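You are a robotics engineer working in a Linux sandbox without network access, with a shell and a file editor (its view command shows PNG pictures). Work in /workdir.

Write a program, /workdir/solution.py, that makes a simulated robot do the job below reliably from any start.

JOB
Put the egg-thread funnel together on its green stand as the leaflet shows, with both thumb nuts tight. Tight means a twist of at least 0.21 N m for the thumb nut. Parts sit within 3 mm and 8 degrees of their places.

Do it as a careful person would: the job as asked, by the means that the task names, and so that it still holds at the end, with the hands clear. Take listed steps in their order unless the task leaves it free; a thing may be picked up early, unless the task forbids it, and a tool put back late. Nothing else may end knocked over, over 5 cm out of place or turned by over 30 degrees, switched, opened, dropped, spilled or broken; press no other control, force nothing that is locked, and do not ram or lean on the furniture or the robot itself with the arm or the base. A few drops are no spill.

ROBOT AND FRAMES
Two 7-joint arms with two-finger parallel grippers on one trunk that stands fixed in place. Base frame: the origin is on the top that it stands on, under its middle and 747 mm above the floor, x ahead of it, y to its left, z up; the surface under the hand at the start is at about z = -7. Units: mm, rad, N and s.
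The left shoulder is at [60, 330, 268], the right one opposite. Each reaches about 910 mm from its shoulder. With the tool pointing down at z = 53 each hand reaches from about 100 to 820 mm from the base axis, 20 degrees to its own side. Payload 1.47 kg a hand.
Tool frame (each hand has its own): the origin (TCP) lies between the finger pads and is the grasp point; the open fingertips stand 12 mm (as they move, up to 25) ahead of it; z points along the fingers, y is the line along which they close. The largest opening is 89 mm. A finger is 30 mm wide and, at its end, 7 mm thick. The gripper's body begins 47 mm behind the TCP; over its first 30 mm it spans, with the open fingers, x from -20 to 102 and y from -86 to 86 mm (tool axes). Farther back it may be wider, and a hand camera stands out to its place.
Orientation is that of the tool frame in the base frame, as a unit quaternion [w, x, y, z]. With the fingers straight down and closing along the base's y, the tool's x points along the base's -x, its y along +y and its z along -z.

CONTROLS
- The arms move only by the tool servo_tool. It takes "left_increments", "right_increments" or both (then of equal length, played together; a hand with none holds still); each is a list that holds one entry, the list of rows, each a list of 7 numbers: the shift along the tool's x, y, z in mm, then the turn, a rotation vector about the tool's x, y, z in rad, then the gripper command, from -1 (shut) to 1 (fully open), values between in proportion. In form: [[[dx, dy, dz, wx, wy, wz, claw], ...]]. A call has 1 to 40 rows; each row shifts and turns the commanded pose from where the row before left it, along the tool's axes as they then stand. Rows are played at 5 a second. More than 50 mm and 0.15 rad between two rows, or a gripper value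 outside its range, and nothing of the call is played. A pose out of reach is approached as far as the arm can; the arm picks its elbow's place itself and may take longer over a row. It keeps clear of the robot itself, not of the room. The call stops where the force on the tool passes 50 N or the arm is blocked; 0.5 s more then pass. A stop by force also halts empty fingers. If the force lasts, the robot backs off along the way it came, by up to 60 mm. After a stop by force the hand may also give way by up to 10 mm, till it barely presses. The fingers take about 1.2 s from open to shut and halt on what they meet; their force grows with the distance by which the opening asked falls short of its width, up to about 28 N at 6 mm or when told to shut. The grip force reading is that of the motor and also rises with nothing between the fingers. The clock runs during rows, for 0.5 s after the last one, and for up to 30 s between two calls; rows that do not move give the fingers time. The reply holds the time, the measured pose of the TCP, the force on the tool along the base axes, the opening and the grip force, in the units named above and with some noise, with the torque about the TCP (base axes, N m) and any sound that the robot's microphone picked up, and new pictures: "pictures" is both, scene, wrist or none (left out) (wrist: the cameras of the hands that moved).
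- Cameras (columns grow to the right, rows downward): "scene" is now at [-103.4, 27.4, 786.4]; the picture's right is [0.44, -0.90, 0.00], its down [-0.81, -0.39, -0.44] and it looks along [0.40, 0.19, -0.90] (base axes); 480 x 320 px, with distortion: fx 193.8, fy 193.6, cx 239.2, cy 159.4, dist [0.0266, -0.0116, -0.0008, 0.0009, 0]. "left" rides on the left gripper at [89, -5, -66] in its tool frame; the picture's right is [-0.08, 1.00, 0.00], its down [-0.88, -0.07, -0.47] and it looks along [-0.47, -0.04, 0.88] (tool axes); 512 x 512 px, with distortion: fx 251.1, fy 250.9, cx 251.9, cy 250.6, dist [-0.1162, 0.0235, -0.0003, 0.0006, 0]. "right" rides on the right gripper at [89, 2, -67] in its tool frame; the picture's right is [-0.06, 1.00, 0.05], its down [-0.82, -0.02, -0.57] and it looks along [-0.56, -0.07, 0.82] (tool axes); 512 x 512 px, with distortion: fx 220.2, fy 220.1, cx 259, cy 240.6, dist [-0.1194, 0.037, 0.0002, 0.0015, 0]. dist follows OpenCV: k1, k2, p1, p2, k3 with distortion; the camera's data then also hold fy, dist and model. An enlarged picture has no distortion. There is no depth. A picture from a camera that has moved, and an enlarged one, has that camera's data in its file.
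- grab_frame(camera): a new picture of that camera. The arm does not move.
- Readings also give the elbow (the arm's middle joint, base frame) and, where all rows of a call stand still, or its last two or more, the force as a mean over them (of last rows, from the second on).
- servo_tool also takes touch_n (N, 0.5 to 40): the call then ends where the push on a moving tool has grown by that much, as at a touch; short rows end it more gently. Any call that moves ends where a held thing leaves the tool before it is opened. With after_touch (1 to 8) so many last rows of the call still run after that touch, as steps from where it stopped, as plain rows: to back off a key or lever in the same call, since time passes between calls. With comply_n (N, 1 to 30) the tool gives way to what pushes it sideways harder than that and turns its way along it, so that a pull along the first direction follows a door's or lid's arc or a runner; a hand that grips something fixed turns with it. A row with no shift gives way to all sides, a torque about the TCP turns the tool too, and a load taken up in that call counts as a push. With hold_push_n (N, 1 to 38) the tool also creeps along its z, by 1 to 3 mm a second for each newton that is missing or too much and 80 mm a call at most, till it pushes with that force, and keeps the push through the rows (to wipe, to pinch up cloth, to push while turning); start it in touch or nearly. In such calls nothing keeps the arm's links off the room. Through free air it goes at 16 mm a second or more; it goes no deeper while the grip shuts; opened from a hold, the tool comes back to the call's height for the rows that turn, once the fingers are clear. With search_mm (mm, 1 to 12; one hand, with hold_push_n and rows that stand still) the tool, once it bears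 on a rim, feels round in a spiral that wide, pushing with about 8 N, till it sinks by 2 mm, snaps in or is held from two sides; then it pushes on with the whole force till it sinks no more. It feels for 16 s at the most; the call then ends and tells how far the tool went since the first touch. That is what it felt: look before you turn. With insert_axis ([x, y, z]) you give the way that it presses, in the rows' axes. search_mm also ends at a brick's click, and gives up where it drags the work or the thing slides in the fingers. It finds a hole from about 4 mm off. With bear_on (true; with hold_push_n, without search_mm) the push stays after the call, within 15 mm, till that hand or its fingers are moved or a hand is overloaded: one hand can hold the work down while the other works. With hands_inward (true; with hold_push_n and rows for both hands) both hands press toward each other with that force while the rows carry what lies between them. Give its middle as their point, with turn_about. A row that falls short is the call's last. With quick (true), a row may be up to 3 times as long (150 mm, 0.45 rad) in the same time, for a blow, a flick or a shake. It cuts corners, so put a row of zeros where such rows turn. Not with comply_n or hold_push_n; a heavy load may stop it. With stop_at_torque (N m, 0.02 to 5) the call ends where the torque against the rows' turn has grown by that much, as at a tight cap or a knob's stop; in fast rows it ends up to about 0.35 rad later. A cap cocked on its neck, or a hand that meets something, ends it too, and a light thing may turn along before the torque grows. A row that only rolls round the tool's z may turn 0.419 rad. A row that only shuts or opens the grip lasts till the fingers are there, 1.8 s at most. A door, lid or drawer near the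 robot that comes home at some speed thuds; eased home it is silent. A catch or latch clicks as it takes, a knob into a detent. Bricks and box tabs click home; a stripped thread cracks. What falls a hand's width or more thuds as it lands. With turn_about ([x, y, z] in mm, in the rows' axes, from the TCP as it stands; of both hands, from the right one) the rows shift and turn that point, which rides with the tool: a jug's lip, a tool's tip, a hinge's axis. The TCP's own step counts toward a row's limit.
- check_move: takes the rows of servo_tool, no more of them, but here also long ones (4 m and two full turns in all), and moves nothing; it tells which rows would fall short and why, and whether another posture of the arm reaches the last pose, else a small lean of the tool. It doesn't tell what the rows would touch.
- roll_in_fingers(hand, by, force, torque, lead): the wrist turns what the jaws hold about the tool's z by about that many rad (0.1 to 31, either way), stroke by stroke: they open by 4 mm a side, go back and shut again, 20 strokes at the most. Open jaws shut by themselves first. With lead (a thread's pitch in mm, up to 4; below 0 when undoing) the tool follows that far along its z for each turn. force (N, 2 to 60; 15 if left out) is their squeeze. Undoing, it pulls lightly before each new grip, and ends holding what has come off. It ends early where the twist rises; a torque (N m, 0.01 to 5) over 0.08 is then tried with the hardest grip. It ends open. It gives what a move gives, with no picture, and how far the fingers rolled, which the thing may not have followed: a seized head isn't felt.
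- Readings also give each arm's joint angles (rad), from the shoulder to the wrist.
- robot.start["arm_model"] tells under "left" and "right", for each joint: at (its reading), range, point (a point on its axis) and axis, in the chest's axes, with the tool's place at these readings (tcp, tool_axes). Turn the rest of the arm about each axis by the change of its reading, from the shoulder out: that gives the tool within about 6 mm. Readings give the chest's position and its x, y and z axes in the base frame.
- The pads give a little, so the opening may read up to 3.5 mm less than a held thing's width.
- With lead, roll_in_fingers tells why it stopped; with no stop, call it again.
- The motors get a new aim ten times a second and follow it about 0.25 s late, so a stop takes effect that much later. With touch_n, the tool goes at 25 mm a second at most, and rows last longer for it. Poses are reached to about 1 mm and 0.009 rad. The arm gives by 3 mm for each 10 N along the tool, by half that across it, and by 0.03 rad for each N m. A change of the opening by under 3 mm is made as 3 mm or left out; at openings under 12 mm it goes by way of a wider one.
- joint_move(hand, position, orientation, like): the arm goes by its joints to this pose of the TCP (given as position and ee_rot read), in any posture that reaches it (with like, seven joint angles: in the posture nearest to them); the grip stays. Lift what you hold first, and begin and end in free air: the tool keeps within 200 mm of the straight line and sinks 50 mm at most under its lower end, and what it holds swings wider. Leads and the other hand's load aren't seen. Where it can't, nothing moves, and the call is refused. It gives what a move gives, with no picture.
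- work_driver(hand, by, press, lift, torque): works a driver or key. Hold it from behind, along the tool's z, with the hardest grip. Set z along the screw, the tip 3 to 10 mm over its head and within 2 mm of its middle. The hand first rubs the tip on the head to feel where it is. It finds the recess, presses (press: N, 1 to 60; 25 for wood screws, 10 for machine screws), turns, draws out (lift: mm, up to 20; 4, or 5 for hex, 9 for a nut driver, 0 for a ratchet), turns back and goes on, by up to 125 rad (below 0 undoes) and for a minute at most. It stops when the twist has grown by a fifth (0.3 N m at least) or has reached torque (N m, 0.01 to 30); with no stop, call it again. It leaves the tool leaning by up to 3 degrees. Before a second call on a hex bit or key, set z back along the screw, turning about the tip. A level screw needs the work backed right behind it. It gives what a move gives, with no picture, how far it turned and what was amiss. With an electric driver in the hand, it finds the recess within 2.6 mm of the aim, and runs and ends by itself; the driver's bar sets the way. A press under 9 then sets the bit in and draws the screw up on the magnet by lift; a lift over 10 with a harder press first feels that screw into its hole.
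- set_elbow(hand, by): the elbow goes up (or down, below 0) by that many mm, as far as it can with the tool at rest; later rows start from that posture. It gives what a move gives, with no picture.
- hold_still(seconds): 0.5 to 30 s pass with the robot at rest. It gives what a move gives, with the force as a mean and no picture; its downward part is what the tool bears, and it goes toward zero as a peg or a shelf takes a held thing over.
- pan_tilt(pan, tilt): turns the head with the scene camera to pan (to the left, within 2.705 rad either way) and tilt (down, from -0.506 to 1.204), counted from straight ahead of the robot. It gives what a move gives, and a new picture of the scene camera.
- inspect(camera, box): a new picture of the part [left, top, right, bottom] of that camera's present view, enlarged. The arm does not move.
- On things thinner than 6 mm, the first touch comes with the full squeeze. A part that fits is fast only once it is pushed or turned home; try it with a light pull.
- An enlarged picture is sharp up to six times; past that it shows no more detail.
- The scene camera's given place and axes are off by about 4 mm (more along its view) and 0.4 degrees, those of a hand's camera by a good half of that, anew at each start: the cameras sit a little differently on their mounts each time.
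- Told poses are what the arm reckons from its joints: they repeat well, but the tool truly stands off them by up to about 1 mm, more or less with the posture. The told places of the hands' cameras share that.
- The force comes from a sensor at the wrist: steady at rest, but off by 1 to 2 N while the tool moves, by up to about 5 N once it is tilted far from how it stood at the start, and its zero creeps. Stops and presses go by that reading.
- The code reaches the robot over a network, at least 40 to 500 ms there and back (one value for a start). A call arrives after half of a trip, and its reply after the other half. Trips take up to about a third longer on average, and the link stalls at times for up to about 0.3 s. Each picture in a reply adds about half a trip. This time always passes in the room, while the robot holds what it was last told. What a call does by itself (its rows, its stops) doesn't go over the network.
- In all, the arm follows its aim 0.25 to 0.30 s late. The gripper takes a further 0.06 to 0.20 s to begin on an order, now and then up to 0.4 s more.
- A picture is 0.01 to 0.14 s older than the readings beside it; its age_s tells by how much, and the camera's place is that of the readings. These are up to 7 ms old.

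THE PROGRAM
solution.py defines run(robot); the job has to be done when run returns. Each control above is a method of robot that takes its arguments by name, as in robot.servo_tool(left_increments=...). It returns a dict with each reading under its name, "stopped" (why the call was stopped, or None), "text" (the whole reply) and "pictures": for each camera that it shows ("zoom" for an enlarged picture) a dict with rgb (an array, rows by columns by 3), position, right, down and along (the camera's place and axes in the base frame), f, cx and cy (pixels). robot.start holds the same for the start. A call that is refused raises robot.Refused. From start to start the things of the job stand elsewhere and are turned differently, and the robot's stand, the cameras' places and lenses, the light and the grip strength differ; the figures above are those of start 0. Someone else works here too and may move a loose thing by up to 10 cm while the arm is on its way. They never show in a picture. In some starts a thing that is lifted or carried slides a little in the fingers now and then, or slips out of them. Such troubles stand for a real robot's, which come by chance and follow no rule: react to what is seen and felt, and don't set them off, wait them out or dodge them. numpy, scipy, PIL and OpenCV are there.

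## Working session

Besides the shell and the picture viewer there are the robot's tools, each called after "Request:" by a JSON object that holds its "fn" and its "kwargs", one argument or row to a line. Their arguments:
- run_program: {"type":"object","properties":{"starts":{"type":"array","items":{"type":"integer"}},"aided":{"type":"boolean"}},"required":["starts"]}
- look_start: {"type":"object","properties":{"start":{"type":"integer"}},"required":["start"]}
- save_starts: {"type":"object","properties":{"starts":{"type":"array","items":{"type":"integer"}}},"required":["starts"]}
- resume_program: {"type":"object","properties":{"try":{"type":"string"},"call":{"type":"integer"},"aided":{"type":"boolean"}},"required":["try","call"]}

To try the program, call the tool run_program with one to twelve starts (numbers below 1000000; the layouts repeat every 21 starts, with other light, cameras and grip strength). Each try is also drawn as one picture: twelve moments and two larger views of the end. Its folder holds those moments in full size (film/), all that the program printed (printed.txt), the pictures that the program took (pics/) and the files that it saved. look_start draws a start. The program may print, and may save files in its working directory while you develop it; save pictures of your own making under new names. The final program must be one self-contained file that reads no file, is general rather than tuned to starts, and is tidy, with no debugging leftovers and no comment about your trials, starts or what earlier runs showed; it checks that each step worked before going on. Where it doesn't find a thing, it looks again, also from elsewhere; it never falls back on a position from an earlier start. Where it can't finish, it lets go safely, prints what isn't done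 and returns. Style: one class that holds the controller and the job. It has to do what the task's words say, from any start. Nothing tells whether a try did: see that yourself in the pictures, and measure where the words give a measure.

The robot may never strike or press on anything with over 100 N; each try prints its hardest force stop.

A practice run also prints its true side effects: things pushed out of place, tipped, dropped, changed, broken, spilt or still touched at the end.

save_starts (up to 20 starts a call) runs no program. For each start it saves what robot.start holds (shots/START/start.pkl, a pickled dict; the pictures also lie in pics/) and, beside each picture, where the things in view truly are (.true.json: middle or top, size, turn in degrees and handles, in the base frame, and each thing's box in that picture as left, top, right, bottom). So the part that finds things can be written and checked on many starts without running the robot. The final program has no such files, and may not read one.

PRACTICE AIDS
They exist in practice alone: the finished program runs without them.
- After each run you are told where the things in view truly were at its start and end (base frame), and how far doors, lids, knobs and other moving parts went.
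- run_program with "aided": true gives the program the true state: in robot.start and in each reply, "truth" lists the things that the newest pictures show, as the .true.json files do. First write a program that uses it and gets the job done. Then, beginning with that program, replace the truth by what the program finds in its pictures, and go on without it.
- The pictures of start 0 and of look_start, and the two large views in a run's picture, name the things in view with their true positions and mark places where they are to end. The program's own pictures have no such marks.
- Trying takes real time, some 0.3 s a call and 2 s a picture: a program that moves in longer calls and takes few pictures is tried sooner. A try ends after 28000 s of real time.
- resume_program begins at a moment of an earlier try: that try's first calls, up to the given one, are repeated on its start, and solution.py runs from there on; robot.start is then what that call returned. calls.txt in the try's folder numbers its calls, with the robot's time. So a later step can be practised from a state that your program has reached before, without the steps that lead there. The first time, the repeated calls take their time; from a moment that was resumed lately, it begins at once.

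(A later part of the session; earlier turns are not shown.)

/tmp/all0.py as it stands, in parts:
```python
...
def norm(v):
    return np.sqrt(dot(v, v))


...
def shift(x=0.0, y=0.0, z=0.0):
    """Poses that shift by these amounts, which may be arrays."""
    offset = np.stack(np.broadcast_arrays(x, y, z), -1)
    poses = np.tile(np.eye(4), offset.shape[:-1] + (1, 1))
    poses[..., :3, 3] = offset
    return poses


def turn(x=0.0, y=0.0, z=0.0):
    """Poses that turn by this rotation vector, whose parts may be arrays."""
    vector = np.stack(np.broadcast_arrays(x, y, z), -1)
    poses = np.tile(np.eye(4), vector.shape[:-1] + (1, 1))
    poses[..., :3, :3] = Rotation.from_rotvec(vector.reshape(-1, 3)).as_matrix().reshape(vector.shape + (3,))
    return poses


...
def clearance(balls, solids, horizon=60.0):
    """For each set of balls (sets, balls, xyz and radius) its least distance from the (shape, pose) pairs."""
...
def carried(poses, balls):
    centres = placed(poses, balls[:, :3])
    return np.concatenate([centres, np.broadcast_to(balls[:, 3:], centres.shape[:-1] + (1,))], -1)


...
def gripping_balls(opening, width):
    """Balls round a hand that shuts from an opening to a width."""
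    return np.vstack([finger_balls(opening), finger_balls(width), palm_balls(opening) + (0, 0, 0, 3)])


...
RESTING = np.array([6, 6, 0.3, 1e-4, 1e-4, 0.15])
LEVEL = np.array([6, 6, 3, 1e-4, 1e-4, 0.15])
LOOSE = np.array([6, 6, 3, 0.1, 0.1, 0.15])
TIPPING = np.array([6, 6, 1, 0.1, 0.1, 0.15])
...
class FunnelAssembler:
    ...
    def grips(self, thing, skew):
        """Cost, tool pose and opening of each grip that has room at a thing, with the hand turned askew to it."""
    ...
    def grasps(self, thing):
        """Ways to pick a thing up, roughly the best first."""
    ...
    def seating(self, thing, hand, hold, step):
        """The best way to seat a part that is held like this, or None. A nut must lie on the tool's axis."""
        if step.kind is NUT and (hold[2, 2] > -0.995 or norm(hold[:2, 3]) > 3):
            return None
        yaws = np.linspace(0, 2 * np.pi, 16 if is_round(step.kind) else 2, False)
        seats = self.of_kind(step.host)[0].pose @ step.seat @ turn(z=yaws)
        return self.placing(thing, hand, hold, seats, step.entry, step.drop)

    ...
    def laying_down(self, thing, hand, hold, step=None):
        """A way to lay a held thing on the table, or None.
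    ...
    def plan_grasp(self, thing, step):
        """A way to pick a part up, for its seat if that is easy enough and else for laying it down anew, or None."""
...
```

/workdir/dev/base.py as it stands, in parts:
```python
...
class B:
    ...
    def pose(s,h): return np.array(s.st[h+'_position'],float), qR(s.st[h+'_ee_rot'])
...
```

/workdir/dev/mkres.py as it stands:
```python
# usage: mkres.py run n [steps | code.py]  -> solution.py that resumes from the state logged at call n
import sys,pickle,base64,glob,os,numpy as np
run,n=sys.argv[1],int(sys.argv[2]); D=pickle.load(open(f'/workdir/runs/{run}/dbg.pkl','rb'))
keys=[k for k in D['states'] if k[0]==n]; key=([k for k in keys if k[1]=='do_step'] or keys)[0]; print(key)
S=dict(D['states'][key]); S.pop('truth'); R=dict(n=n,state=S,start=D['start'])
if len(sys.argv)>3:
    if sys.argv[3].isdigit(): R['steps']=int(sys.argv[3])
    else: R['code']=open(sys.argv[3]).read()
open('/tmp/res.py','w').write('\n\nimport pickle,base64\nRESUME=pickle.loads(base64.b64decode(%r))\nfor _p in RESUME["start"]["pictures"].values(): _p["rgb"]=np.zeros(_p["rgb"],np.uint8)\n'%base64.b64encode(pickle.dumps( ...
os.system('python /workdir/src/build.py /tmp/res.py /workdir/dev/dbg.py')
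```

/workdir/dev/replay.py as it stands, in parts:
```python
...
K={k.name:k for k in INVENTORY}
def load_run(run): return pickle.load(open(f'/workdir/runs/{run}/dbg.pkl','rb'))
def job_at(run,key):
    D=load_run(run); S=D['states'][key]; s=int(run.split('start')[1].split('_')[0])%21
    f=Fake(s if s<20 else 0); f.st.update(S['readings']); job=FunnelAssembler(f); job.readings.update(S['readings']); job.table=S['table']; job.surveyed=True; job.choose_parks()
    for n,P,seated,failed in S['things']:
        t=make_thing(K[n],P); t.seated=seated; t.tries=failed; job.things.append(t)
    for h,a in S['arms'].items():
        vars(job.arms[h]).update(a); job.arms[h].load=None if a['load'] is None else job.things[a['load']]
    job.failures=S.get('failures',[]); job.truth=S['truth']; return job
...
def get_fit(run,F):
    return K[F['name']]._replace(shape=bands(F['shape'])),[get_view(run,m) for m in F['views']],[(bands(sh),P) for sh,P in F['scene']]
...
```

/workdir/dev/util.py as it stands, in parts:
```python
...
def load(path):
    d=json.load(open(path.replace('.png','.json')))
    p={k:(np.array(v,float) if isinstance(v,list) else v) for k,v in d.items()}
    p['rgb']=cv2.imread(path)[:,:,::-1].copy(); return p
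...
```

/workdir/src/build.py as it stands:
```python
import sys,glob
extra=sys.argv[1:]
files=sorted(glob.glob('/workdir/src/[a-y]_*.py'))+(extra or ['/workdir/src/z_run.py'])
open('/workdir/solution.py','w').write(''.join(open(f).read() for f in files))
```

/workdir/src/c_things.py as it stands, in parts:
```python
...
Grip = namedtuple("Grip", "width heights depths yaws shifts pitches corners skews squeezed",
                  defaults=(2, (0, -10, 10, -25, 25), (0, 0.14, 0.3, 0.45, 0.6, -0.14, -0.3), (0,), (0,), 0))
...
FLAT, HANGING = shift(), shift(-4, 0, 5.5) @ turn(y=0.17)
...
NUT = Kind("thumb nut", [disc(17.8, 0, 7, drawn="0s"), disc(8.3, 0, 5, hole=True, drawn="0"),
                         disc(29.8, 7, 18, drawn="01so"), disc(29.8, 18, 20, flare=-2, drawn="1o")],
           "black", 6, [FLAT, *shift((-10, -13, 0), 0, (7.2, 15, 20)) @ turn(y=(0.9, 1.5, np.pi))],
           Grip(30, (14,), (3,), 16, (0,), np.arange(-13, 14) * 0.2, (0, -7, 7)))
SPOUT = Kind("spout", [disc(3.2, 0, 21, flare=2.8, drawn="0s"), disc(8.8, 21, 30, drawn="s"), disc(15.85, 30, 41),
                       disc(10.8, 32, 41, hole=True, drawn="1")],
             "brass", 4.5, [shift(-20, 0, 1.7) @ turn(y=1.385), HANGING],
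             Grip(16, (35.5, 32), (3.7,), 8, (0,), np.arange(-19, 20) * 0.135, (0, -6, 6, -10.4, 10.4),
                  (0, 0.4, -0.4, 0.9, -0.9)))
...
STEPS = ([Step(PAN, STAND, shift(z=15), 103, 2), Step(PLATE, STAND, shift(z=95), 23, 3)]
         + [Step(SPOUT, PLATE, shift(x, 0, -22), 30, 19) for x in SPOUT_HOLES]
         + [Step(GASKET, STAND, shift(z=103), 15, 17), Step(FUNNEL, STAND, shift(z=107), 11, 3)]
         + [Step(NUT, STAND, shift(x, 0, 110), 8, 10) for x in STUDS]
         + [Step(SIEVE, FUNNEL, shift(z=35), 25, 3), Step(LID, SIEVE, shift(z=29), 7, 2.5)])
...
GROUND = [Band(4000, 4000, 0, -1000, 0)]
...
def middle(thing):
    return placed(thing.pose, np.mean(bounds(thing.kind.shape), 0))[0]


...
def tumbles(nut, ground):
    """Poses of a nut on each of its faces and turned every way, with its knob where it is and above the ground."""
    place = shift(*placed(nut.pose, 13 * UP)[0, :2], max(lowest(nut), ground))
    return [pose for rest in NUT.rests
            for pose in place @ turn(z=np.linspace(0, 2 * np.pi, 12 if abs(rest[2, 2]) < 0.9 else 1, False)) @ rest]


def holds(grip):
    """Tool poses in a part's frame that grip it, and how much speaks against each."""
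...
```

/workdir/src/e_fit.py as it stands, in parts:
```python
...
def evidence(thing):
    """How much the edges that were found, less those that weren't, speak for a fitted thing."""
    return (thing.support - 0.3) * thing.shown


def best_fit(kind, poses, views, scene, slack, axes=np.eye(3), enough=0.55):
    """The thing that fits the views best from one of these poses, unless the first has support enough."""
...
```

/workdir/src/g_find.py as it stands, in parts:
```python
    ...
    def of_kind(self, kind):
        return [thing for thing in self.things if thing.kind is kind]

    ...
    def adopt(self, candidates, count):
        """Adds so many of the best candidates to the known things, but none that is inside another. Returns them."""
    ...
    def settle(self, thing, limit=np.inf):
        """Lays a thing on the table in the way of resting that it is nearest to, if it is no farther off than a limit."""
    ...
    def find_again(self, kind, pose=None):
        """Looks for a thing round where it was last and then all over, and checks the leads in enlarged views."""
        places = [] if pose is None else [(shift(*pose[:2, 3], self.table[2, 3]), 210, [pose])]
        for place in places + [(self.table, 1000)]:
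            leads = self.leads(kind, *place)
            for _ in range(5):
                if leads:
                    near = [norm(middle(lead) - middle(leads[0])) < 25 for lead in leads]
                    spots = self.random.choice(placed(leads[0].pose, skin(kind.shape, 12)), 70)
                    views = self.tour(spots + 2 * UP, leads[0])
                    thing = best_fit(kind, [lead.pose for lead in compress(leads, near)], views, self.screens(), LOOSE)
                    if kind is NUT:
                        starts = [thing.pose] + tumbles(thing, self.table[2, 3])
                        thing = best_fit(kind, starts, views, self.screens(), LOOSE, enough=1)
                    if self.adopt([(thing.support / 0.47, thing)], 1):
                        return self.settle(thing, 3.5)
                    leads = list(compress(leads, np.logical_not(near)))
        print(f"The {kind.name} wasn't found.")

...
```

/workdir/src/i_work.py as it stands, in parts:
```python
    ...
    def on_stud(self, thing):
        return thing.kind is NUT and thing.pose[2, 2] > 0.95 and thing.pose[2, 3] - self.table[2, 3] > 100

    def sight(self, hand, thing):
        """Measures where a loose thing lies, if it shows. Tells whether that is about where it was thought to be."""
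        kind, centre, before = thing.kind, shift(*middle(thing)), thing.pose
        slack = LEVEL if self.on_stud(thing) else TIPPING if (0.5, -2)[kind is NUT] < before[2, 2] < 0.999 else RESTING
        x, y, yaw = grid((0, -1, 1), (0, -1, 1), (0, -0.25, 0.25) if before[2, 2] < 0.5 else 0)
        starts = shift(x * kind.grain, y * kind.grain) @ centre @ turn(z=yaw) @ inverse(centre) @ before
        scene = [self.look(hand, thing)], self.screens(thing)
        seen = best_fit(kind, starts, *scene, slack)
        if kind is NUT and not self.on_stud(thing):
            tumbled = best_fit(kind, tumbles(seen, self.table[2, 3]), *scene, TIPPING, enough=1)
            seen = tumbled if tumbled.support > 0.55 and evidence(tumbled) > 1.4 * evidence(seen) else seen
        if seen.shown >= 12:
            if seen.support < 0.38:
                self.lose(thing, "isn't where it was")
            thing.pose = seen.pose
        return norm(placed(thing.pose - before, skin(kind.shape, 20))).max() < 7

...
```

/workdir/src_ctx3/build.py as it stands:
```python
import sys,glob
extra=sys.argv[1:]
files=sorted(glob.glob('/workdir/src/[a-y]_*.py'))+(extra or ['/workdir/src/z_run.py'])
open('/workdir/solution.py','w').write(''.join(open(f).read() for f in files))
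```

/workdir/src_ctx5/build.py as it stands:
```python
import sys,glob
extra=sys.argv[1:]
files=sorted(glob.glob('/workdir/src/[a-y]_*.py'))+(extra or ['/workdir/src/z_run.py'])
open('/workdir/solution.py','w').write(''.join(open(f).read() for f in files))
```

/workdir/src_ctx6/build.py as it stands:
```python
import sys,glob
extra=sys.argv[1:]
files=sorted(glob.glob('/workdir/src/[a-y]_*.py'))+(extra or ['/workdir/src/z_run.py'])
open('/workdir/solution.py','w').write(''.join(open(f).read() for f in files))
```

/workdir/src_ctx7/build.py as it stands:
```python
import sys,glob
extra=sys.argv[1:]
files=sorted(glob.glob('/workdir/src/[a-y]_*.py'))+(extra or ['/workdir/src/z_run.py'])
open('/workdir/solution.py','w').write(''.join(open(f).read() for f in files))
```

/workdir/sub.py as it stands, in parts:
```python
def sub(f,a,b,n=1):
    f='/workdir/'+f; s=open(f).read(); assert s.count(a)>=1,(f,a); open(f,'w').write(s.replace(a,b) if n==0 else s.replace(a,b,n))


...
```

```bash
cd /workdir && export OMP_NUM_THREADS=1 OPENBLAS_NUM_THREADS=1 && cat dev/fake.py | head -30 && cat > dev/t_ev.py <<'E'
exec(open('/workdir/dev/replay.py').read())
import sys
for f in sorted(glob.glob('/workdir/runs/0[23]*/dbg.pkl')):
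    run=f.split('/')[3]
    if int(run[:3])<25: continue
    D=load_run(run)
    for F in D['fits']:
        if F['who']!='find_again': continue
        try: kind,views,scene=get_fit(run,F)
        except Exception as e: print(run,F['n'],'x',e); continue
        kind=K[F['name']]
        th=best_fit(kind,[F['after']],views,scene,LOOSE)
        if kind is NUT:
            S=next(iter(D['states'].values()))
            tab=[s for k,s in D['states'].items()][-1]['table']
            th=best_fit(kind,[th.pose]+tumbles(th,tab[2,3]),views,scene,LOOSE,enough=1)
        NAME={'spout':'brass spout'}
        tr=[t for v in views for t in (v.truth or []) if t['name']==NAME.get(kind.name,kind.name)]
        e=min([norm(middle(th)-t['centre']) for t in tr],default=999)
        print(run,F['n'],kind.name,len(views),'sup %.2f shown %d ev %.0f err %.0f'%(th.support,th.shown,evidence(th),e), 'TRUE' if e<8 else '')
E
python src/build.py && python dev/t_ev.py
```

```text
import glob,pickle,time,sys,json
import os; ALL='/tmp/all%d.py'%(os.getpid()%4); open(ALL,'w').write(''.join(open(f).read() for f in sorted(glob.glob('/workdir/src/[a-y]_*.py'))))
exec(open('/workdir/dev/lib.py').read())
exec(compile(open(ALL).read(),ALL,'exec'))
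NAMES={n:{k.name:k for k in INVENTORY}[k.name] for n,k in NAMES.items()}
np.set_printoptions(precision=2,suppress=True,linewidth=200)
class Fake:
    class Refused(Exception): pass
    def __init__(s,n):
        s.start=pickle.load(open(f'/workdir/shots/{n}/start.pkl','rb')); s.st=dict(s.start); s.hops=0
        s.ch={h:make_chain(s.start['arm_model'][h],np.array(s.start['chest position'])) for h in HANDS}
    def put(s,h,q,T=None):
        T=forward(s.ch[h],q)[3][0] if T is None else T
        s.st.update({h+'_joint angles':list(q),h+'_position':list(T[:3,3]),h+'_ee_rot':list(np.roll(Rotation.from_matrix(T[:3,:3]).as_quat(),1)),'stopped':None}); return dict(s.st)
    def joint_move(s,hand,position,orientation,like): s.hops+=1; return s.put(hand,np.array(like))
    def servo_tool(s,**a):
        h='left' if 'left_increments' in a else 'right'; q=np.array(s.st[h+'_joint angles']); T=shift(*s.st[h+'_position']); T[:3,:3]=Rotation.from_quat(np.roll(s.st[h+'_ee_rot'],-1)).as_matrix()
        for r in a[h+'_increments'][0]:
            T=T@shift(*r[:3])@turn(*r[3:6]); n=nearest(s.ch[h],T,q)
            if n is None: print('fake: no posture')
            else: q=n
        s.st[h+'_grip_width']=44.4*(r[6]+1); return s.put(h,q,T)
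    def pan_tilt(s,**a): return dict(s.st)
    def grab_frame(s,**a): return dict(s.st)
033_start10 323 spout 2 sup 0.06 shown 288 ev -69 err 7 TRUE
033_start10 327 spout 2 sup 0.08 shown 278 ev -62 err 29 
033_start10 331 spout 2 sup 0.04 shown 413 ev -107 err 141 
033_start10 335 spout 2 sup 0.10 shown 277 ev -56 err 147 
033_start10 339 spout 2 sup 0.09 shown 315 ev -66 err 73 
033_start10 393 spout 2 sup 0.10 shown 430 ev -87 err 2 TRUE
033_start10 413 spout 2 sup 0.15 shown 388 ev -59 err 3 TRUE
033_start10 437 spout 2 sup 0.05 shown 360 ev -89 err 3 TRUE
033_start10 459 spout 2 sup 0.07 shown 365 ev -83 err 3 TRUE
033_start10 463 spout 2 sup 0.16 shown 287 ev -41 err 32 
033_start10 467 spout 2 sup 0.08 shown 352 ev -78 err 67 
033_start10 471 spout 2 sup 0.21 shown 82 ev -8 err 151 
033_start10 475 spout 2 sup 0.08 shown 272 ev -59 err 132 
033_start10 539 spout 2 sup 0.10 shown 355 ev -70 err 4 TRUE
033_start10 573 spout 2 sup 0.14 shown 234 ev -37 err 3 TRUE
033_start10 608 spout 2 sup 0.32 shown 261 ev 5 err 2 TRUE
033_start10 630 spout 2 sup 0.14 shown 304 ev -50 err 3 TRUE
034_start13 348 thumb nut 2 sup 0.64 shown 234 ev 79 err 3 TRUE
034_start14 494 thumb nut 2 sup 0.58 shown 270 ev 75 err 4 TRUE
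034_start14 520 thumb nut 2 sup 0.58 shown 259 ev 72 err 3 TRUE
034_start14 557 thumb nut 2 sup 0.63 shown 260 ev 86 err 4 TRUE
034_start16 303 gasket 2 sup 0.77 shown 698 ev 325 err 3 TRUE
034_start3 196 spout 2 sup 0.52 shown 319 ev 71 err 2 TRUE
035_start14 363 thumb nut 2 sup 0.61 shown 228 ev 71 err 1 TRUE
035_start14 443 thumb nut 2 sup 0.61 shown 231 ev 71 err 1 TRUE
035_start14 471 thumb nut 2 sup 0.58 shown 230 ev 65 err 2 TRUE
035_start14 511 thumb nut 2 sup 0.59 shown 217 ev 63 err 2 TRUE
038_start11 372 thumb nut 2 sup 0.52 shown 254 ev 56 err 1 TRUE
038_start11 522 thumb nut 2 sup 0.70 shown 457 ev 184 err 999 
038_start11 601 thumb nut 2 sup 0.61 shown 282 ev 88 err 1 TRUE
038_start11 606 thumb nut 2 sup 0.70 shown 49 ev 19 err 98 
038_start11 610 thumb nut 2 sup 0.24 shown 224 ev -14 err 168 
038_start11 615 thumb nut 2 sup 0.30 shown 345 ev 0 err 117 
038_start11 619 thumb nut 2 sup 0.24 shown 249 ev -15 err 181 
038_start11 676 thumb nut 2 sup 0.47 shown 331 ev 56 err 1 TRUE
038_start11 681 thumb nut 2 sup 0.28 shown 265 ev -7 err 184 
038_start11 686 thumb nut 2 sup 0.23 shown 428 ev -32 err 547 
038_start11 691 thumb nut 2 sup 0.14 shown 413 ev -65 err 475 
038_start11 696 thumb nut 2 sup 0.25 shown 323 ev -16 err 326 
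038_start11 745 thumb nut 2 sup 0.61 shown 263 ev 82 err 2 TRUE
038_start11 750 thumb nut 2 sup 0.22 shown 322 ev -26 err 530 
038_start11 755 thumb nut 2 sup 0.28 shown 386 ev -8 err 255 
038_start11 762 thumb nut 2 sup 0.20 shown 303 ev -30 err 461 
038_start11 766 thumb nut 2 sup 0.22 shown 397 ev -33 err 266 
```

```bash
cd /workdir && cat sub.py && python - <<'E'
from sub import sub
sub('src/g_find.py','''self.adopt([(thing.support / 0.47, thing)], 1)''','''self.adopt([(min(thing.support / 0.42, evidence(thing) / 30), thing)], 1)''')
sub('src/i_work.py','''        slack = LEVEL if self.on_stud(thing) else TIPPING if (0.5, -2)[kind is NUT] < before[2, 2] < 0.999 else RESTING
''','''        steady = before[2, 2] > 0.999 or (before[2, 2] < 0.5 and kind is SPOUT)
        slack = LEVEL if self.on_stud(thing) else RESTING if steady else TIPPING
''')
E
python dev/mkres.py 034_start11 345 dev/x_tumble.py
```

```text
def sub(f,a,b,n=1):
    f='/workdir/'+f; s=open(f).read(); assert s.count(a)>=1,(f,a); open(f,'w').write(s.replace(a,b) if n==0 else s.replace(a,b,n))


def between(f,a,b,new):
    s=open(f).read(); i=s.index(a); j=s.index(b,i) if b else len(s); open(f,'w').write(s[:i]+new+s[j:])
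(345, 'do_step')
```

Request:
{"fn": "resume_program", "kwargs": {
  "try": "034_start11",
  "call": 345,
  "aided": true
}}

```text
start 11: the program ran to its end; ended at 995 s after 203 calls; force stops 0; side effects: none; picture: runs/039_start11/film.png
truly, at the start (base frame, mm): drip pan middle [396.0, -8.0, 7.0], turned -90.0 degrees; spout plate middle [97.0, 565.0, 16.0], turned 131.0 degrees; gasket middle [184.0, 611.0, 14.0], turned 128.0 degrees; copper funnel middle [370.0, 541.0, 24.0], turned -91.0 degrees; brass spout middle [582.0, 85.0, -1.0], turned -160.0 degrees; brass spout middle [530.0, -96.0, -1.0], turned 64.0 degrees; brass spout middle [342.0, 387.0, -1.0], turned -56.0 degrees; brass spout middle [213.0, -145.0, -1.0], turned 78.0 degrees; brass spout middle [326.0, -210.0, -1.0], turned -5.0 degrees; yolk sieve middle [393.0, 186.0, 12.0], turned 104.0 degrees; funnel lid middle [291.0, 17.0, 10.0], turned -83.0 degrees; thumb nut middle [526.0, -27.0, 4.0], turned -120.0 degrees; thumb nut middle [111.0, -43.0, 4.0], turned 74.0 degrees; spout rack middle [218.0, 21.0, 12.0], turned -84.0 degrees; leaflet middle [584.0, 369.0, 126.0], turned -92.0 degrees; funnel stand middle [225.0, 289.0, 53.0], turned -84.0 degrees
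truly, at the end (base frame, mm): drip pan middle [225.0, 289.0, 21.0], turned 96.0 degrees; spout plate middle [225.0, 290.0, 93.0], turned 96.0 degrees; gasket middle [224.0, 289.0, 99.0], turned 96.0 degrees; copper funnel middle [224.0, 288.0, 131.0], turned 96.0 degrees; yolk sieve middle [393.0, 186.0, 12.0], turned 104.0 degrees; funnel lid middle [291.0, 17.0, 10.0], turned -83.0 degrees; thumb nut middle [459.0, 39.0, 4.0], turned -14.0 degrees; thumb nut middle [236.0, 183.0, 114.0], turned 173.0 degrees; funnel stand middle [225.0, 289.0, 53.0], turned -84.0 degrees; spout rack middle [218.0, 21.0, 12.0], turned -84.0 degrees; leaflet middle [584.0, 369.0, 126.0], turned -92.0 degrees
Trying again: the thumb nut was pushed out to make room for a grip.
Trying again: the thumb nut was pushed out to make room for a grip.
Trying again: the thumb nut was pushed out to make room for a grip.
Traceback (most recent call last):
  File "solution.py", line 1894, in run
    if RES and RES.get('code'): exec(RES['code'],dict(globals(),job=job,say=say,robot=robot,truth=truth))
                                ~~~~^^^^^^^^^^^^^^^^^^^^^^^^^^^^^^^^^^^^^^^^^^^^^^^^^^^^^^^^^^^^^^^^^^^^^
  File "<string>", line 11, in <module>
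IndexError: list index out of range

calls 548 clock 994.4
```

```bash
cd /workdir && cut -c1-210 runs/039_start11/log.txt | grep -v "roll \[" | head -120
```

```text
353 DROP 0 from [469.  -44.4 109.6] -> ([353.0, 18.0, 4.0], 180)
353 do_step thumb nut t 547
353 find_again thumb nut t 547
372   fit find_again thumb nut sup 0.57 moved [-0.7  1.6  1.5] [ 0.2 -0.3 -0. ] err [-0.2  2.2  2.3] tilt 179.6/180
372   fit find_again thumb nut sup 0.58 moved [-0.   0.   0.1] [  0.3   0.3 -68.4] err [-0.3  2.2  2.3] tilt 179.7/180
372   adopt [('1.37', [353.0, 20.0, 6.0], True)] ['err [-0.3  2.2  2.3] tilt 179.7/180']
372 do_step thumb nut t 583
372 pick thumb nut [ 393.6 -174.4    3.9] right p0 c2.0 w46 t 583
378   fit sight thumb nut sup 0.61 moved [-1.3 -0.4  0.1] [0. 0. 0.] err [-0.7  0.2 -0. ] tilt 0.0/0
378   fit sight thumb nut sup 0.62 moved [-0.1  0.3  0.4] [2.6 1.1 0. ] err [-0.8  0.5  0.4] tilt 2.8/0
380   fit sight thumb nut sup 0.64 moved [0.8 0.2 0.2] [-0.   0.   0.1] err [0.1 0.4 0.2] tilt 0.0/0
380   fit sight thumb nut sup 0.66 moved [-0.2  0.5  0.7] [1.  0.3 0. ] err [-0.1  0.9  0.9] tilt 1.0/0
385 do_step thumb nut t 606
385 seat thumb nut p0 ^0 t 606
393   fit sight_host stand sup 0.78 moved [-0.  -0.5  0.5] [ 0.  -0.  -0.1] err [-0.3 -0.2  0.5] tilt 0.0/0
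394   fit sight_load thumb nut sup 0.72 moved [ 0.2  0.2 -0.5] [-0.  -0.3 -0. ] err [0.9 0.  0.3] tilt 0.4/1
396   lower left 8.8 False [0.7, 0.4, 0.5] [-0.04, 0.12, 0.01]
454   STOP servo_tool stopped in row 11 (right hand): the torque grew by the amount asked; the commanded pose is now the measured one
455   tighten [-0.18, -0.26, 0.22]
456   tighten [-0.05, -0.07, 0.36]
456 let_go w 29.9 f 27.5 z 111.7 t 788
459   fit sight_host stand sup 0.80 moved [-0.4 -0.2 -0. ] [ 0.  0. -0.] err [-0.6 -0.4  0.5] tilt 0.0/0
460   fit check_seat thumb nut sup 0.67 moved [ 0.4 -0.5  0.1] [-0.4 -0.3 -0. ] err [ 0.1 -0.3  0.6] tilt 0.5/0
460 RESULT True
460 do_step thumb nut t 790
460 push thumb nut [352.7  20.2   3.9] left [-0.5  0.4 -0.8] w0 by [64.1 28.   0. ] t 790
469   fit sight thumb nut sup 0.77 moved [ 1.3 -2.3  1.1] [-0.6  0.3  0. ] err [ 0.9 -0.1  1. ] tilt 179.3/180
469   fit sight thumb nut sup 0.74 moved [-0.1  0.1  0.2] [  -0.  -179.3    0.1] err [ 0.9 -0.   1. ] tilt 179.3/180
473   ERROR the thumb nut was pushed out to make room for a grip
473 do_step thumb nut t 826
474 find_again thumb nut t 828
493   fit find_again thumb nut sup 0.75 moved [ 0.5 -0.2  1.1] [-0.1 -0.2 -0. ] err [0.9 0.6 1.5] tilt 179.8/180
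493   fit find_again thumb nut sup 0.75 moved [-0.  0.  0.] [ 0. -0. -0.] err [0.9 0.6 1.5] tilt 179.8/180
493   adopt [('1.79', [382.0, 37.0, 6.0], True)] ['err [0.9 0.6 1.5] tilt 179.8/180']
493 do_step thumb nut t 866
493 push thumb nut [381.9  36.7   3.9] left [ 0.1  0.3 -0.9] w0 by [69.5 -8.3  0. ] t 866
496   fit sight thumb nut sup 0.68 moved [-0.9 -1.2  0. ] [-2.1  2.3  0. ] err [-0.  -0.6 -0.1] tilt 176.9/180
496   fit sight thumb nut sup 0.68 moved [0.1 0.1 0.1] [   0.  -177.7    3.2] err [ 0.  -0.6 -0. ] tilt 176.9/180
500   ERROR the thumb nut was pushed out to make room for a grip
500 do_step thumb nut t 889
501 find_again thumb nut t 891
520   fit find_again thumb nut sup 0.79 moved [0.1 0.1 1.2] [-0.2  0.3  0. ] 
520   fit find_again thumb nut sup 0.78 moved [0. 0. 0.] [ 0. -0. -0.] 
520   adopt [('1.87', [391.0, 28.0, 6.0], True)] ['']
520 do_step thumb nut t 929
520 push thumb nut [390.5  28.4   3.9] left [-0.4  0.6 -0.7] w0 by [66.  23.3  0. ] t 929
524   fit sight thumb nut sup 0.74 moved [ 0.4 -1.2  0.9] [ 0.4  0.7 -0. ] 
524   fit sight thumb nut sup 0.74 moved [ 0.1 -0.   0.4] [  -0.  -179.3   -0.5] 
528   ERROR the thumb nut was pushed out to make room for a grip
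528 do_step thumb nut t 954
529 find_again thumb nut t 956
548   fit find_again thumb nut sup 0.73 moved [-1.   0.7  0.9] [-0.1  0.  -0. ] err [-0.2  1.4  0.3] tilt 179.9/180
548   fit find_again thumb nut sup 0.73 moved [ 0. -0.  0.] [  0.    0.2 113.8] err [-0.2  1.4  0.4] tilt 179.9/180
548   adopt [('1.74', [459.0, 40.0, 4.0], True)] ['err [-0.2  1.4  0.4] tilt 179.9/180']
548 Traceback (most recent call last):
  File "solution.py", line 1894, in run
    if RES and RES.get('code'): exec(RES['code'],dict(globals(),job=job,say=say,robot=robot,truth=truth))
                                ~~~~^^^^^^^^^^^^^^^^^^^^^^^^^^^^^^^^^^^^^^^^^^^^^^^^^^^^^^^^^^^^^^^^^^^^^
  File "<string>", line 11, in <module>
IndexError: list index out of range
```

```bash
cd /workdir && export OMP_NUM_THREADS=1 OPENBLAS_NUM_THREADS=1 && cat > dev/t_ud.py <<'E'
exec(open('/workdir/dev/replay.py').read())
job=job_at('039_start11',(520,'do_step'))
step=[s for s in STEPS if s.kind is NUT][1]
th=[t for t in job.of_kind(NUT) if not t.seated][0]
th.pose[:2,3]=(459,40)
print(th.pose)
for k in range(4):
    t=time.time(); g=job.grips(th,0); print(len(g)); gs=list(islice(job.grasps(th),8)); print([(x.hand,round(x.cost,1),(th.pose@x.hold)[2,2].round(2)) for x in gs])
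    g=job.plan_grasp(th,step); print('plan',g and (g.hand,g.cost,g.hold[2,2]),time.time()-t)
    if not g: break
    if job.seating(th,g.hand,g.hold,step): print('seatable'); break
    m=job.laying_down(th,g.hand,g.hold,step) or job.laying_down(th,g.hand,g.hold)
    print(m.pose,time.time()-t); th.pose=m.pose; job.settle(th)
E
python dev/t_ud.py
```

```text
[[  0.78   0.63  -0.   459.  ]
 [  0.63  -0.78  -0.    40.  ]
 [ -0.     0.    -1.    13.91]
 [  0.     0.     0.     1.  ]]
0
[]
plan None 1.1971080303192139
```

```bash
cd /workdir && export OMP_NUM_THREADS=1 OPENBLAS_NUM_THREADS=1 && python - <<'E'
from sub import sub
sub('src/c_things.py','Grip(30, (14,), (3,), 16, (0,), np.arange(-13, 14) * 0.2, (0, -7, 7)))','Grip(30, (14, 12), (3,), 16, (0,), np.arange(-13, 14) * 0.2, (0, -7, 7, -11, 11)))')
E
python dev/t_ud.py
```

```text
[[  0.78   0.63  -0.   459.  ]
 [  0.63  -0.78  -0.    40.  ]
 [ -0.     0.    -1.    13.91]
 [  0.     0.     0.     1.  ]]
250
[('left', np.float64(4.4), np.float64(-0.86)), ('right', np.float64(4.8), np.float64(-0.86)), ('left', np.float64(4.3), np.float64(-0.86)), ('right', np.float64(4.9), np.float64(-0.86)), ('left', np.float64(4.3), np.float64(-0.86)), ('right', np.float64(5.1), np.float64(-0.86)), ('left', np.float64(4.6), np.float64(-0.86)), ('right', np.float64(5.2), np.float64(-0.86))]
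plan None 19.90439248085022
```

```bash
cd /workdir && export OMP_NUM_THREADS=1 OPENBLAS_NUM_THREADS=1 && cat > dev/t_ud2.py <<'E'
exec(open('/workdir/dev/replay.py').read())
job=job_at('039_start11',(520,'do_step'))
step=[s for s in STEPS if s.kind is NUT][1]
th=[t for t in job.of_kind(NUT) if not t.seated][0]
for r in (3,2,1):
  th.pose=shift(459,40,job.table[2,3])@NUT.rests[r]
  t=time.time(); gs=list(islice(job.grasps(th),400)); print('rest',r,len(gs),time.time()-t)
  seen={}
  for i,g in enumerate(gs):
    key=round(g.hold[2,2],2),np.sign(g.hold[2,0])
    if key in seen: continue
    seen[key]=1; t=time.time()
    m=job.laying_down(th,g.hand,g.hold)
    print(i,key,g.hand,'cost %.1f'%g.cost,'pitch %.0f'%np.degrees(np.arccos(-g.hold[2,2])),m and (round(m.pose[2,2],2),round(m.cost,1),m.way[2]),'%.1fs'%(time.time()-t))
E
python dev/t_ud2.py
```

```text
rest 3 400 6.336340665817261
0 (np.float64(0.86), np.float64(1.0)) left cost 4.6 pitch 149 None 1.6s
6 (np.float64(0.86), np.float64(-1.0)) left cost 4.5 pitch 149 None 1.6s
58 (np.float64(0.42), np.float64(-1.0)) right cost 8.3 pitch 115 None 1.6s
117 (np.float64(0.59), np.float64(-1.0)) right cost 6.7 pitch 126 None 1.6s
144 (np.float64(0.74), np.float64(-1.0)) left cost 6.5 pitch 138 None 1.6s
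rest 2 400 5.680034160614014
0 (np.float64(-0.83), np.float64(-1.0)) left cost 3.4 pitch 34 (np.float64(1.0), np.float64(5.6), np.float64(0.0)) 0.1s
1 (np.float64(-0.7), np.float64(1.0)) left cost 3.7 pitch 46 (np.float64(1.0), np.float64(5.7), np.float64(0.0)) 0.1s
3 (np.float64(-0.7), np.float64(-1.0)) left cost 2.4 pitch 46 (np.float64(0.62), np.float64(4.2), np.float64(0.0)) 0.3s
6 (np.float64(-0.54), np.float64(1.0)) left cost 2.4 pitch 57 (np.float64(1.0), np.float64(7.0), np.float64(1.5)) 0.1s
8 (np.float64(-0.54), np.float64(-1.0)) left cost 2.2 pitch 57 (np.float64(0.62), np.float64(4.2), np.float64(0.0)) 0.3s
15 (np.float64(-0.36), np.float64(1.0)) left cost 2.4 pitch 69 (np.float64(0.62), np.float64(4.2), np.float64(0.0)) 0.3s
17 (np.float64(-0.36), np.float64(-1.0)) left cost 2.4 pitch 69 (np.float64(0.62), np.float64(4.3), np.float64(0.0)) 0.3s
31 (np.float64(-0.17), np.float64(1.0)) left cost 2.5 pitch 80 (np.float64(0.62), np.float64(4.8), np.float64(0.0)) 0.3s
33 (np.float64(-0.17), np.float64(-1.0)) left cost 2.5 pitch 80 (np.float64(0.62), np.float64(4.9), np.float64(0.0)) 0.3s
47 (np.float64(0.03), np.float64(1.0)) left cost 2.7 pitch 92 (np.float64(0.62), np.float64(5.4), np.float64(0.0)) 0.3s
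49 (np.float64(0.03), np.float64(-1.0)) left cost 2.8 pitch 92 (np.float64(0.62), np.float64(7.9), np.float64(0.0)) 0.3s
67 (np.float64(0.23), np.float64(1.0)) left cost 2.9 pitch 103 (np.float64(0.62), np.float64(6.0), np.float64(0.0)) 0.3s
69 (np.float64(0.23), np.float64(-1.0)) left cost 3.0 pitch 103 (np.float64(0.07), np.float64(4.3), np.float64(0.0)) 1.0s
87 (np.float64(0.42), np.float64(1.0)) left cost 3.5 pitch 115 (np.float64(0.62), np.float64(7.7), np.float64(0.0)) 0.3s
90 (np.float64(0.42), np.float64(-1.0)) left cost 4.0 pitch 115 (np.float64(0.07), np.float64(4.8), np.float64(0.0)) 1.0s
108 (np.float64(0.59), np.float64(1.0)) left cost 4.5 pitch 126 (np.float64(0.07), np.float64(5.4), np.float64(0.0)) 1.0s
137 (np.float64(0.74), np.float64(1.0)) left cost 5.9 pitch 138 (np.float64(0.07), np.float64(6.0), np.float64(0.0)) 1.0s
200 (np.float64(0.59), np.float64(-1.0)) left cost 5.8 pitch 126 (np.float64(0.07), np.float64(6.0), np.float64(0.0)) 1.0s
229 (np.float64(0.86), np.float64(1.0)) left cost 6.0 pitch 149 (np.float64(0.07), np.float64(7.0), np.float64(0.0)) 1.0s
rest 1 400 5.663391828536987
0 (np.float64(-1.0), np.float64(-1.0)) left cost 2.8 pitch 0 (np.float64(1.0), np.float64(4.2), np.float64(0.0)) 0.1s
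1 (np.float64(-0.98), np.float64(-1.0)) left cost 1.8 pitch 11 (np.float64(1.0), np.float64(4.3), np.float64(0.0)) 0.1s
3 (np.float64(-0.98), np.float64(1.0)) left cost 3.1 pitch 11 (np.float64(1.0), np.float64(4.1), np.float64(0.0)) 0.1s
6 (np.float64(-0.92), np.float64(-1.0)) left cost 1.6 pitch 23 (np.float64(1.0), np.float64(4.6), np.float64(0.0)) 0.1s
8 (np.float64(-0.92), np.float64(1.0)) left cost 1.8 pitch 23 (np.float64(1.0), np.float64(4.2), np.float64(0.0)) 0.1s
17 (np.float64(-0.83), np.float64(1.0)) left cost 1.8 pitch 34 (np.float64(1.0), np.float64(5.3), np.float64(0.0)) 0.1s
19 (np.float64(-0.83), np.float64(-1.0)) left cost 1.8 pitch 34 (np.float64(1.0), np.float64(5.6), np.float64(0.0)) 0.1s
49 (np.float64(-0.7), np.float64(1.0)) left cost 2.0 pitch 46 (np.float64(1.0), np.float64(5.7), np.float64(0.0)) 0.1s
51 (np.float64(-0.7), np.float64(-1.0)) left cost 1.9 pitch 46 (np.float64(0.62), np.float64(4.2), np.float64(0.0)) 0.4s
89 (np.float64(-0.54), np.float64(1.0)) left cost 2.2 pitch 57 (np.float64(1.0), np.float64(6.8), np.float64(1.5)) 0.1s
91 (np.float64(-0.54), np.float64(-1.0)) left cost 2.2 pitch 57 (np.float64(0.62), np.float64(4.2), np.float64(0.0)) 0.4s
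149 (np.float64(-0.36), np.float64(1.0)) left cost 2.3 pitch 69 (np.float64(0.62), np.float64(4.2), np.float64(0.0)) 0.3s
151 (np.float64(-0.36), np.float64(-1.0)) left cost 2.4 pitch 69 (np.float64(0.62), np.float64(4.3), np.float64(0.0)) 0.3s
201 (np.float64(-0.17), np.float64(1.0)) left cost 2.9 pitch 80 (np.float64(0.62), np.float64(4.8), np.float64(0.0)) 0.3s
204 (np.float64(-0.17), np.float64(-1.0)) left cost 3.4 pitch 80 (np.float64(0.62), np.float64(4.9), np.float64(0.0)) 0.3s
246 (np.float64(0.03), np.float64(1.0)) left cost 3.9 pitch 92 (np.float64(0.62), np.float64(5.4), np.float64(0.0)) 0.3s
293 (np.float64(0.23), np.float64(1.0)) left cost 4.1 pitch 103 (np.float64(0.62), np.float64(6.0), np.float64(0.0)) 0.3s
```

```bash
cd /workdir && export OMP_NUM_THREADS=1 OPENBLAS_NUM_THREADS=1 && cat > dev/t_ud3.py <<'E'
exec(open('/workdir/dev/replay.py').read())
from collections import Counter
C=Counter()
for f in glob.glob('/workdir/shots/*/pics/*scene*.true.json'):
    d=json.load(open(f)); d=d if isinstance(d,list) else d.get('things',d)
    for t in d: C[(t['name'],t.get('tilt'))]+=1
print(sorted(C.items(),key=str))
G=[(GROUND,FLAT)]
for z in (14,12,11,10,9):
  for c in (-11,-7,-4,0,4,7,11):
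    for p in (2.0,2.2,2.4,2.6):
        H=holds(Grip(30,(z,),(3,),1,(0,),(p,),(c,)))[0]
        balls=gripping_balls(44,30)
        a=clearance(carried(NUT.rests[3]@H,balls),G)[0]
        b=clearance(carried(NUT.rests[2]@turn(z=np.array([0,np.pi]))@H,balls),G).max()
        if a>1.2 and b>-3: print(z,c,p,'%.1f %.1f'%(a,b))
E
python dev/t_ud3.py
```

```text
[(('brass spout', 10), 3), (('brass spout', 78), 2), (('brass spout', 79), 197), (('brass spout', 9), 3), (('copper funnel', 0), 42), (('drip pan', 0), 42), (('funnel lid', 0), 42), (('funnel stand', 0), 37), (('gasket', 0), 41), (('leaflet', 0), 41), (('plate rest', 0), 16), (('spout plate', 0), 39), (('spout rack', 0), 29), (('spout rack', 180), 2), (('spout rack', 90), 6), (('thumb nut', 0), 84), (('yolk sieve', 0), 42)]
10 -4 2.6 1.8 -2.6
9 -4 2.6 2.8 -2.7
```

```bash
cd /workdir && export OMP_NUM_THREADS=1 OPENBLAS_NUM_THREADS=1 && sed -i 's/for p in (2.0,2.2,2.4,2.6)/for p in (2.0,2.2,2.4,2.6,-2,-2.2,-2.4,-2.6)/; s/for z in (14,12,11,10,9)/for z in (14,12,11,10,9,8)/' dev/t_ud3.py && python dev/t_ud3.py | tail -n +2
```

```text
12 11 -2 3.1 0.8
11 11 -2 4.1 0.7
10 -4 2.6 1.8 -2.6
10 7 -2 1.5 2.5
10 7 -2.2 1.8 -0.8
10 11 -2 5.1 0.6
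9 -4 2.6 2.8 -2.7
9 7 -2 2.5 2.5
9 7 -2.2 2.8 -0.8
9 11 -2 6.1 0.5
8 -4 2.6 3.8 -2.7
8 0 2.6 1.7 0.8
8 4 -2.2 1.3 1.0
8 7 -2 3.5 2.4
8 7 -2.2 3.8 -0.9
8 11 -2 7.1 0.5
```

```bash
cd /workdir && export OMP_NUM_THREADS=1 OPENBLAS_NUM_THREADS=1 && python - <<'E'
from sub import sub
sub('src/c_things.py','Grip(30, (14, 12), (3,), 16, (0,), np.arange(-13, 14) * 0.2, (0, -7, 7, -11, 11)))','Grip(30, (14, 10), (3,), 16, (0,), np.arange(-13, 14) * 0.2, (0, -7, 7)))')
E
python dev/t_ud.py
```

```text
[[  0.78   0.63  -0.   459.  ]
 [  0.63  -0.78  -0.    40.  ]
 [ -0.     0.    -1.    13.91]
 [  0.     0.     0.     1.  ]]
133
[('right', np.float64(7.7), np.float64(-0.42)), ('right', np.float64(7.6), np.float64(-0.42)), ('right', np.float64(7.8), np.float64(-0.42)), ('left', np.float64(7.0), np.float64(-0.42)), ('right', np.float64(8.5), np.float64(-0.42)), ('left', np.float64(7.1), np.float64(-0.42)), ('right', np.float64(9.1), np.float64(-0.42)), ('left', np.float64(7.3), np.float64(-0.42))]
plan ('left', np.float64(7.0480688846188), np.float64(0.4161468365471423)) 5.587395429611206
[[   0.03    0.13   -0.99  405.86]
 [  -0.71   -0.7    -0.11 -172.29]
 [  -0.71    0.71    0.07    8.91]
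 [   0.      0.      0.      1.  ]] 6.71942663192749
204
[('left', np.float64(3.8), np.float64(-0.45)), ('right', np.float64(7.7), np.float64(-0.45)), ('left', np.float64(3.2), np.float64(-0.62)), ('right', np.float64(3.8), np.float64(-0.62)), ('left', np.float64(3.9), np.float64(-0.45)), ('right', np.float64(4.5), np.float64(-0.45)), ('left', np.float64(4.8), np.float64(-0.76)), ('right', np.float64(6.7), np.float64(-0.76))]
plan ('left', np.float64(3.245076394481967), np.float64(-0.8253356149096782)) 6.827638864517212
[[   0.62   -0.78    0.    392.94]
 [   0.78    0.62    0.   -173.73]
 [   0.      0.      1.     -6.09]
 [   0.      0.      0.      1.  ]] 12.292792081832886
1248
[('left', np.float64(2.2), np.float64(-1.0)), ('right', np.float64(0.3), np.float64(-1.0)), ('left', np.float64(2.2), np.float64(-1.0)), ('right', np.float64(0.3), np.float64(-1.0)), ('left', np.float64(2.2), np.float64(-1.0)), ('right', np.float64(0.3), np.float64(-1.0)), ('left', np.float64(2.5), np.float64(-1.0)), ('right', np.float64(0.3), np.float64(-1.0))]
plan ('left', np.float64(4.476962625862557), np.float64(-1.0)) 3.5089075565338135
seatable
```

```bash
cd /workdir && wc -l runs/039_start11/calls.txt && head -3 runs/039_start11/calls.txt | cut -c1-150 && grep -n "95[34]\." runs/039_start11/calls.txt | cut -c1-150; python dev/mkres.py 039_start11 528
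```

```text
548 runs/039_start11/calls.txt
1 1.4 s servo_tool
2 3.0 s servo_tool
3 4.1 s servo_tool
528:528 953.9 s servo_tool
(528, 'do_step')
```

Request:
{"fn": "resume_program", "kwargs": {
  "try": "039_start11",
  "call": 528,
  "aided": true
}}

```text
start 11: the program ran to its end; ended at 1348 s after 200 calls; force stops 0; side effects: none; picture: runs/040_start11/film.png
truly, at the start (base frame, mm): drip pan middle [396.0, -8.0, 7.0], turned -90.0 degrees; spout plate middle [97.0, 565.0, 16.0], turned 131.0 degrees; gasket middle [184.0, 611.0, 14.0], turned 128.0 degrees; copper funnel middle [370.0, 541.0, 24.0], turned -91.0 degrees; brass spout middle [582.0, 85.0, -1.0], turned -160.0 degrees; brass spout middle [530.0, -96.0, -1.0], turned 64.0 degrees; brass spout middle [342.0, 387.0, -1.0], turned -56.0 degrees; brass spout middle [213.0, -145.0, -1.0], turned 78.0 degrees; brass spout middle [326.0, -210.0, -1.0], turned -5.0 degrees; yolk sieve middle [393.0, 186.0, 12.0], turned 104.0 degrees; funnel lid middle [291.0, 17.0, 10.0], turned -83.0 degrees; thumb nut middle [526.0, -27.0, 4.0], turned -120.0 degrees; thumb nut middle [111.0, -43.0, 4.0], turned 74.0 degrees; spout rack middle [218.0, 21.0, 12.0], turned -84.0 degrees; leaflet middle [584.0, 369.0, 126.0], turned -92.0 degrees; funnel stand middle [225.0, 289.0, 53.0], turned -84.0 degrees
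truly, at the end (base frame, mm): drip pan middle [225.0, 289.0, 21.0], turned 96.0 degrees; spout plate middle [225.0, 290.0, 93.0], turned 96.0 degrees; gasket middle [224.0, 289.0, 99.0], turned 96.0 degrees; copper funnel middle [224.0, 288.0, 131.0], turned 96.0 degrees; yolk sieve middle [224.0, 288.0, 154.0], turned -84.0 degrees; funnel lid middle [224.0, 288.0, 181.0], turned -84.0 degrees; thumb nut middle [213.0, 394.0, 114.0], turned 65.0 degrees; thumb nut middle [236.0, 183.0, 114.0], turned 174.0 degrees; plate rest middle [144.0, 587.0, 3.0], turned -58.0 degrees
The funnel is together.
calls 728 clock 1348.2
```

```bash
cd /workdir && cut -c1-170 runs/040_start11/log.txt | grep -v "roll \[" | head -48; cp -r src src_ctx8; python src/build.py dev/dbg.py
```

```text
528 do_step thumb nut t 954
529 find_again thumb nut t 956
547   fit find_again thumb nut sup 0.78 moved [0.2 0.  1.9] [-0.3  0.6  0. ] err [0.7 0.7 1.6] tilt 179.3/180
547   fit find_again thumb nut sup 0.78 moved [0.  0.1 0.1] [ 0. -0.  0.] err [0.7 0.8 1.7] tilt 179.3/180
547   adopt [('1.86', [460.0, 40.0, 6.0], True)] ['err [0.7 0.8 1.7] tilt 179.3/180']
547 pick thumb nut [459.9  39.8   3.9] left p65 c7.1 w46 t 992
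551   fit sight thumb nut sup 0.69 moved [-0.4 -1.1  0.8] [ 1.8 -0.4  0. ] err [ 0.4 -0.2  0.7] tilt 178.2/180
551   fit sight thumb nut sup 0.70 moved [-0.  -0.2  0.6] [ -0.  179.7   2.5] err [ 0.4 -0.3  0.9] tilt 178.4/180
553   fit sight thumb nut sup 0.75 moved [ 0.2 -0.5  0.4] [-1.3  0.1  0. ] err [ 0.6 -0.7  1.1] tilt 179.4/180
553   fit sight thumb nut sup 0.75 moved [-0.  -0.1  0.2] [ -0.  179.7   0.6] err [ 0.6 -0.8  1.2] tilt 179.5/180
558 do_step thumb nut t 1014
558 lay_down left t 1014
562 let_go w 29.7 f 27.8 z 14.6 t 1023
564 pick thumb nut [ 395.6 -173.5    9.6] left p52 c3.2 w46 t 1026
569   fit sight thumb nut sup 0.81 moved [-2.2 -2.7  0. ] [ 0.7 -5.7  0.3] err [-0.6 -0.2  1.7] tilt 91.7/90
569   fit sight thumb nut sup 0.79 moved [2.7 0.3 5. ] [ 123.5    6.7 -123.9] err [-0.9 -0.3  1.8] tilt 89.8/90
571   fit sight thumb nut sup 0.65 moved [-0.7  0.   0.1] [-0.2  1.4  0. ] err [-1.3 -0.2  1.8] tilt 90.2/90
571   fit sight thumb nut sup 0.65 moved [2.9 0.4 5.2] [ 123.8    6.  -122.9] err [-1.4 -0.2  2.4] tilt 90.4/90
576 do_step thumb nut t 1050
576 lay_down left t 1050
580 let_go w 28.8 f 27.7 z 0.8 t 1064
582 pick thumb nut [ 393.  -174.2    3.9] left p-0 c4.5 w46 t 1067
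586   fit sight thumb nut sup 0.59 moved [1.2 1.4 0.1] [ 0. -0. -0.] err [0.3 0.2 0. ] tilt 0.0/0
586   fit sight thumb nut sup 0.58 moved [ 0.1 -0.   0.2] [-0.9 -1.5  0. ] err [0.4 0.2 0.2] tilt 1.7/0
588   fit sight thumb nut sup 0.63 moved [-0.3  0.1  0.2] [-0. -0. -0.] err [-0.   0.3  0.2] tilt 0.0/0
588   fit sight thumb nut sup 0.62 moved [ 0.2 -0.   0.1] [-1.4 -1.8  0. ] err [0.1 0.3 0.3] tilt 2.3/0
593 do_step thumb nut t 1086
593 seat thumb nut p0 ^0 t 1086
601   fit sight_host stand sup 0.72 moved [ 0.1  0.1 -0.1] [-0. -0. -0.] err [-0.5 -0.3  0.4] tilt 0.0/0
602   fit sight_load thumb nut sup 0.71 moved [0.6 0.4 0.6] [ 0.1 -0.3 -0. ] err [0.8 0.3 0.7] tilt 0.5/0
604   lower left 9.8 False [-0.4, -0.6, 1.0] [0.06, -0.08, 0.02]
662   STOP servo_tool stopped in row 11 (left hand): the torque grew by the amount asked; the commanded pose is now the measured one
663   tighten [0.05, -0.07, 0.32]
664   tighten [0.03, 0.01, 0.29]
665   tighten [0.08, -0.08, 0.29]
666   tighten [0.11, -0.1, 0.23]
667   tighten [0.1, -0.12, 0.26]
668   tighten [0.13, -0.11, 0.34]
672   STOP servo_tool stopped in row 3 (left hand): the torque grew by the amount asked; the commanded pose is now the measured one
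673   tighten [0.03, -0.08, 0.48]
673 let_go w 28.8 f 28.2 z 112.4 t 1281
676   fit sight_host stand sup 0.73 moved [-0.3  0.1 -0. ] [-0.   0.   0.1] err [ 0.2 -0.2  0.4] tilt 0.0/0
677   fit check_seat thumb nut sup 0.66 moved [ 1.  -0.1  0.6] [-0.4 -0.7  0. ] err [0.8 0.1 1. ] tilt 0.8/0
677 do_step sieve t 1283
677 pick sieve [393.4 186.5  12. ] left p-0 c1.1 w66 t 1283
681   fit sight sieve sup 0.83 moved [-0.3 -0.1  0. ] [ 0.  0. -0.] err [0.2 0.4 0. ] tilt 0.0/0
683   fit sight sieve sup 0.76 moved [ 0.  -0.1  0. ] [0. 0. 0.] err [0.2 0.3 0. ] tilt 0.0/0
688 do_step sieve t 1298
```

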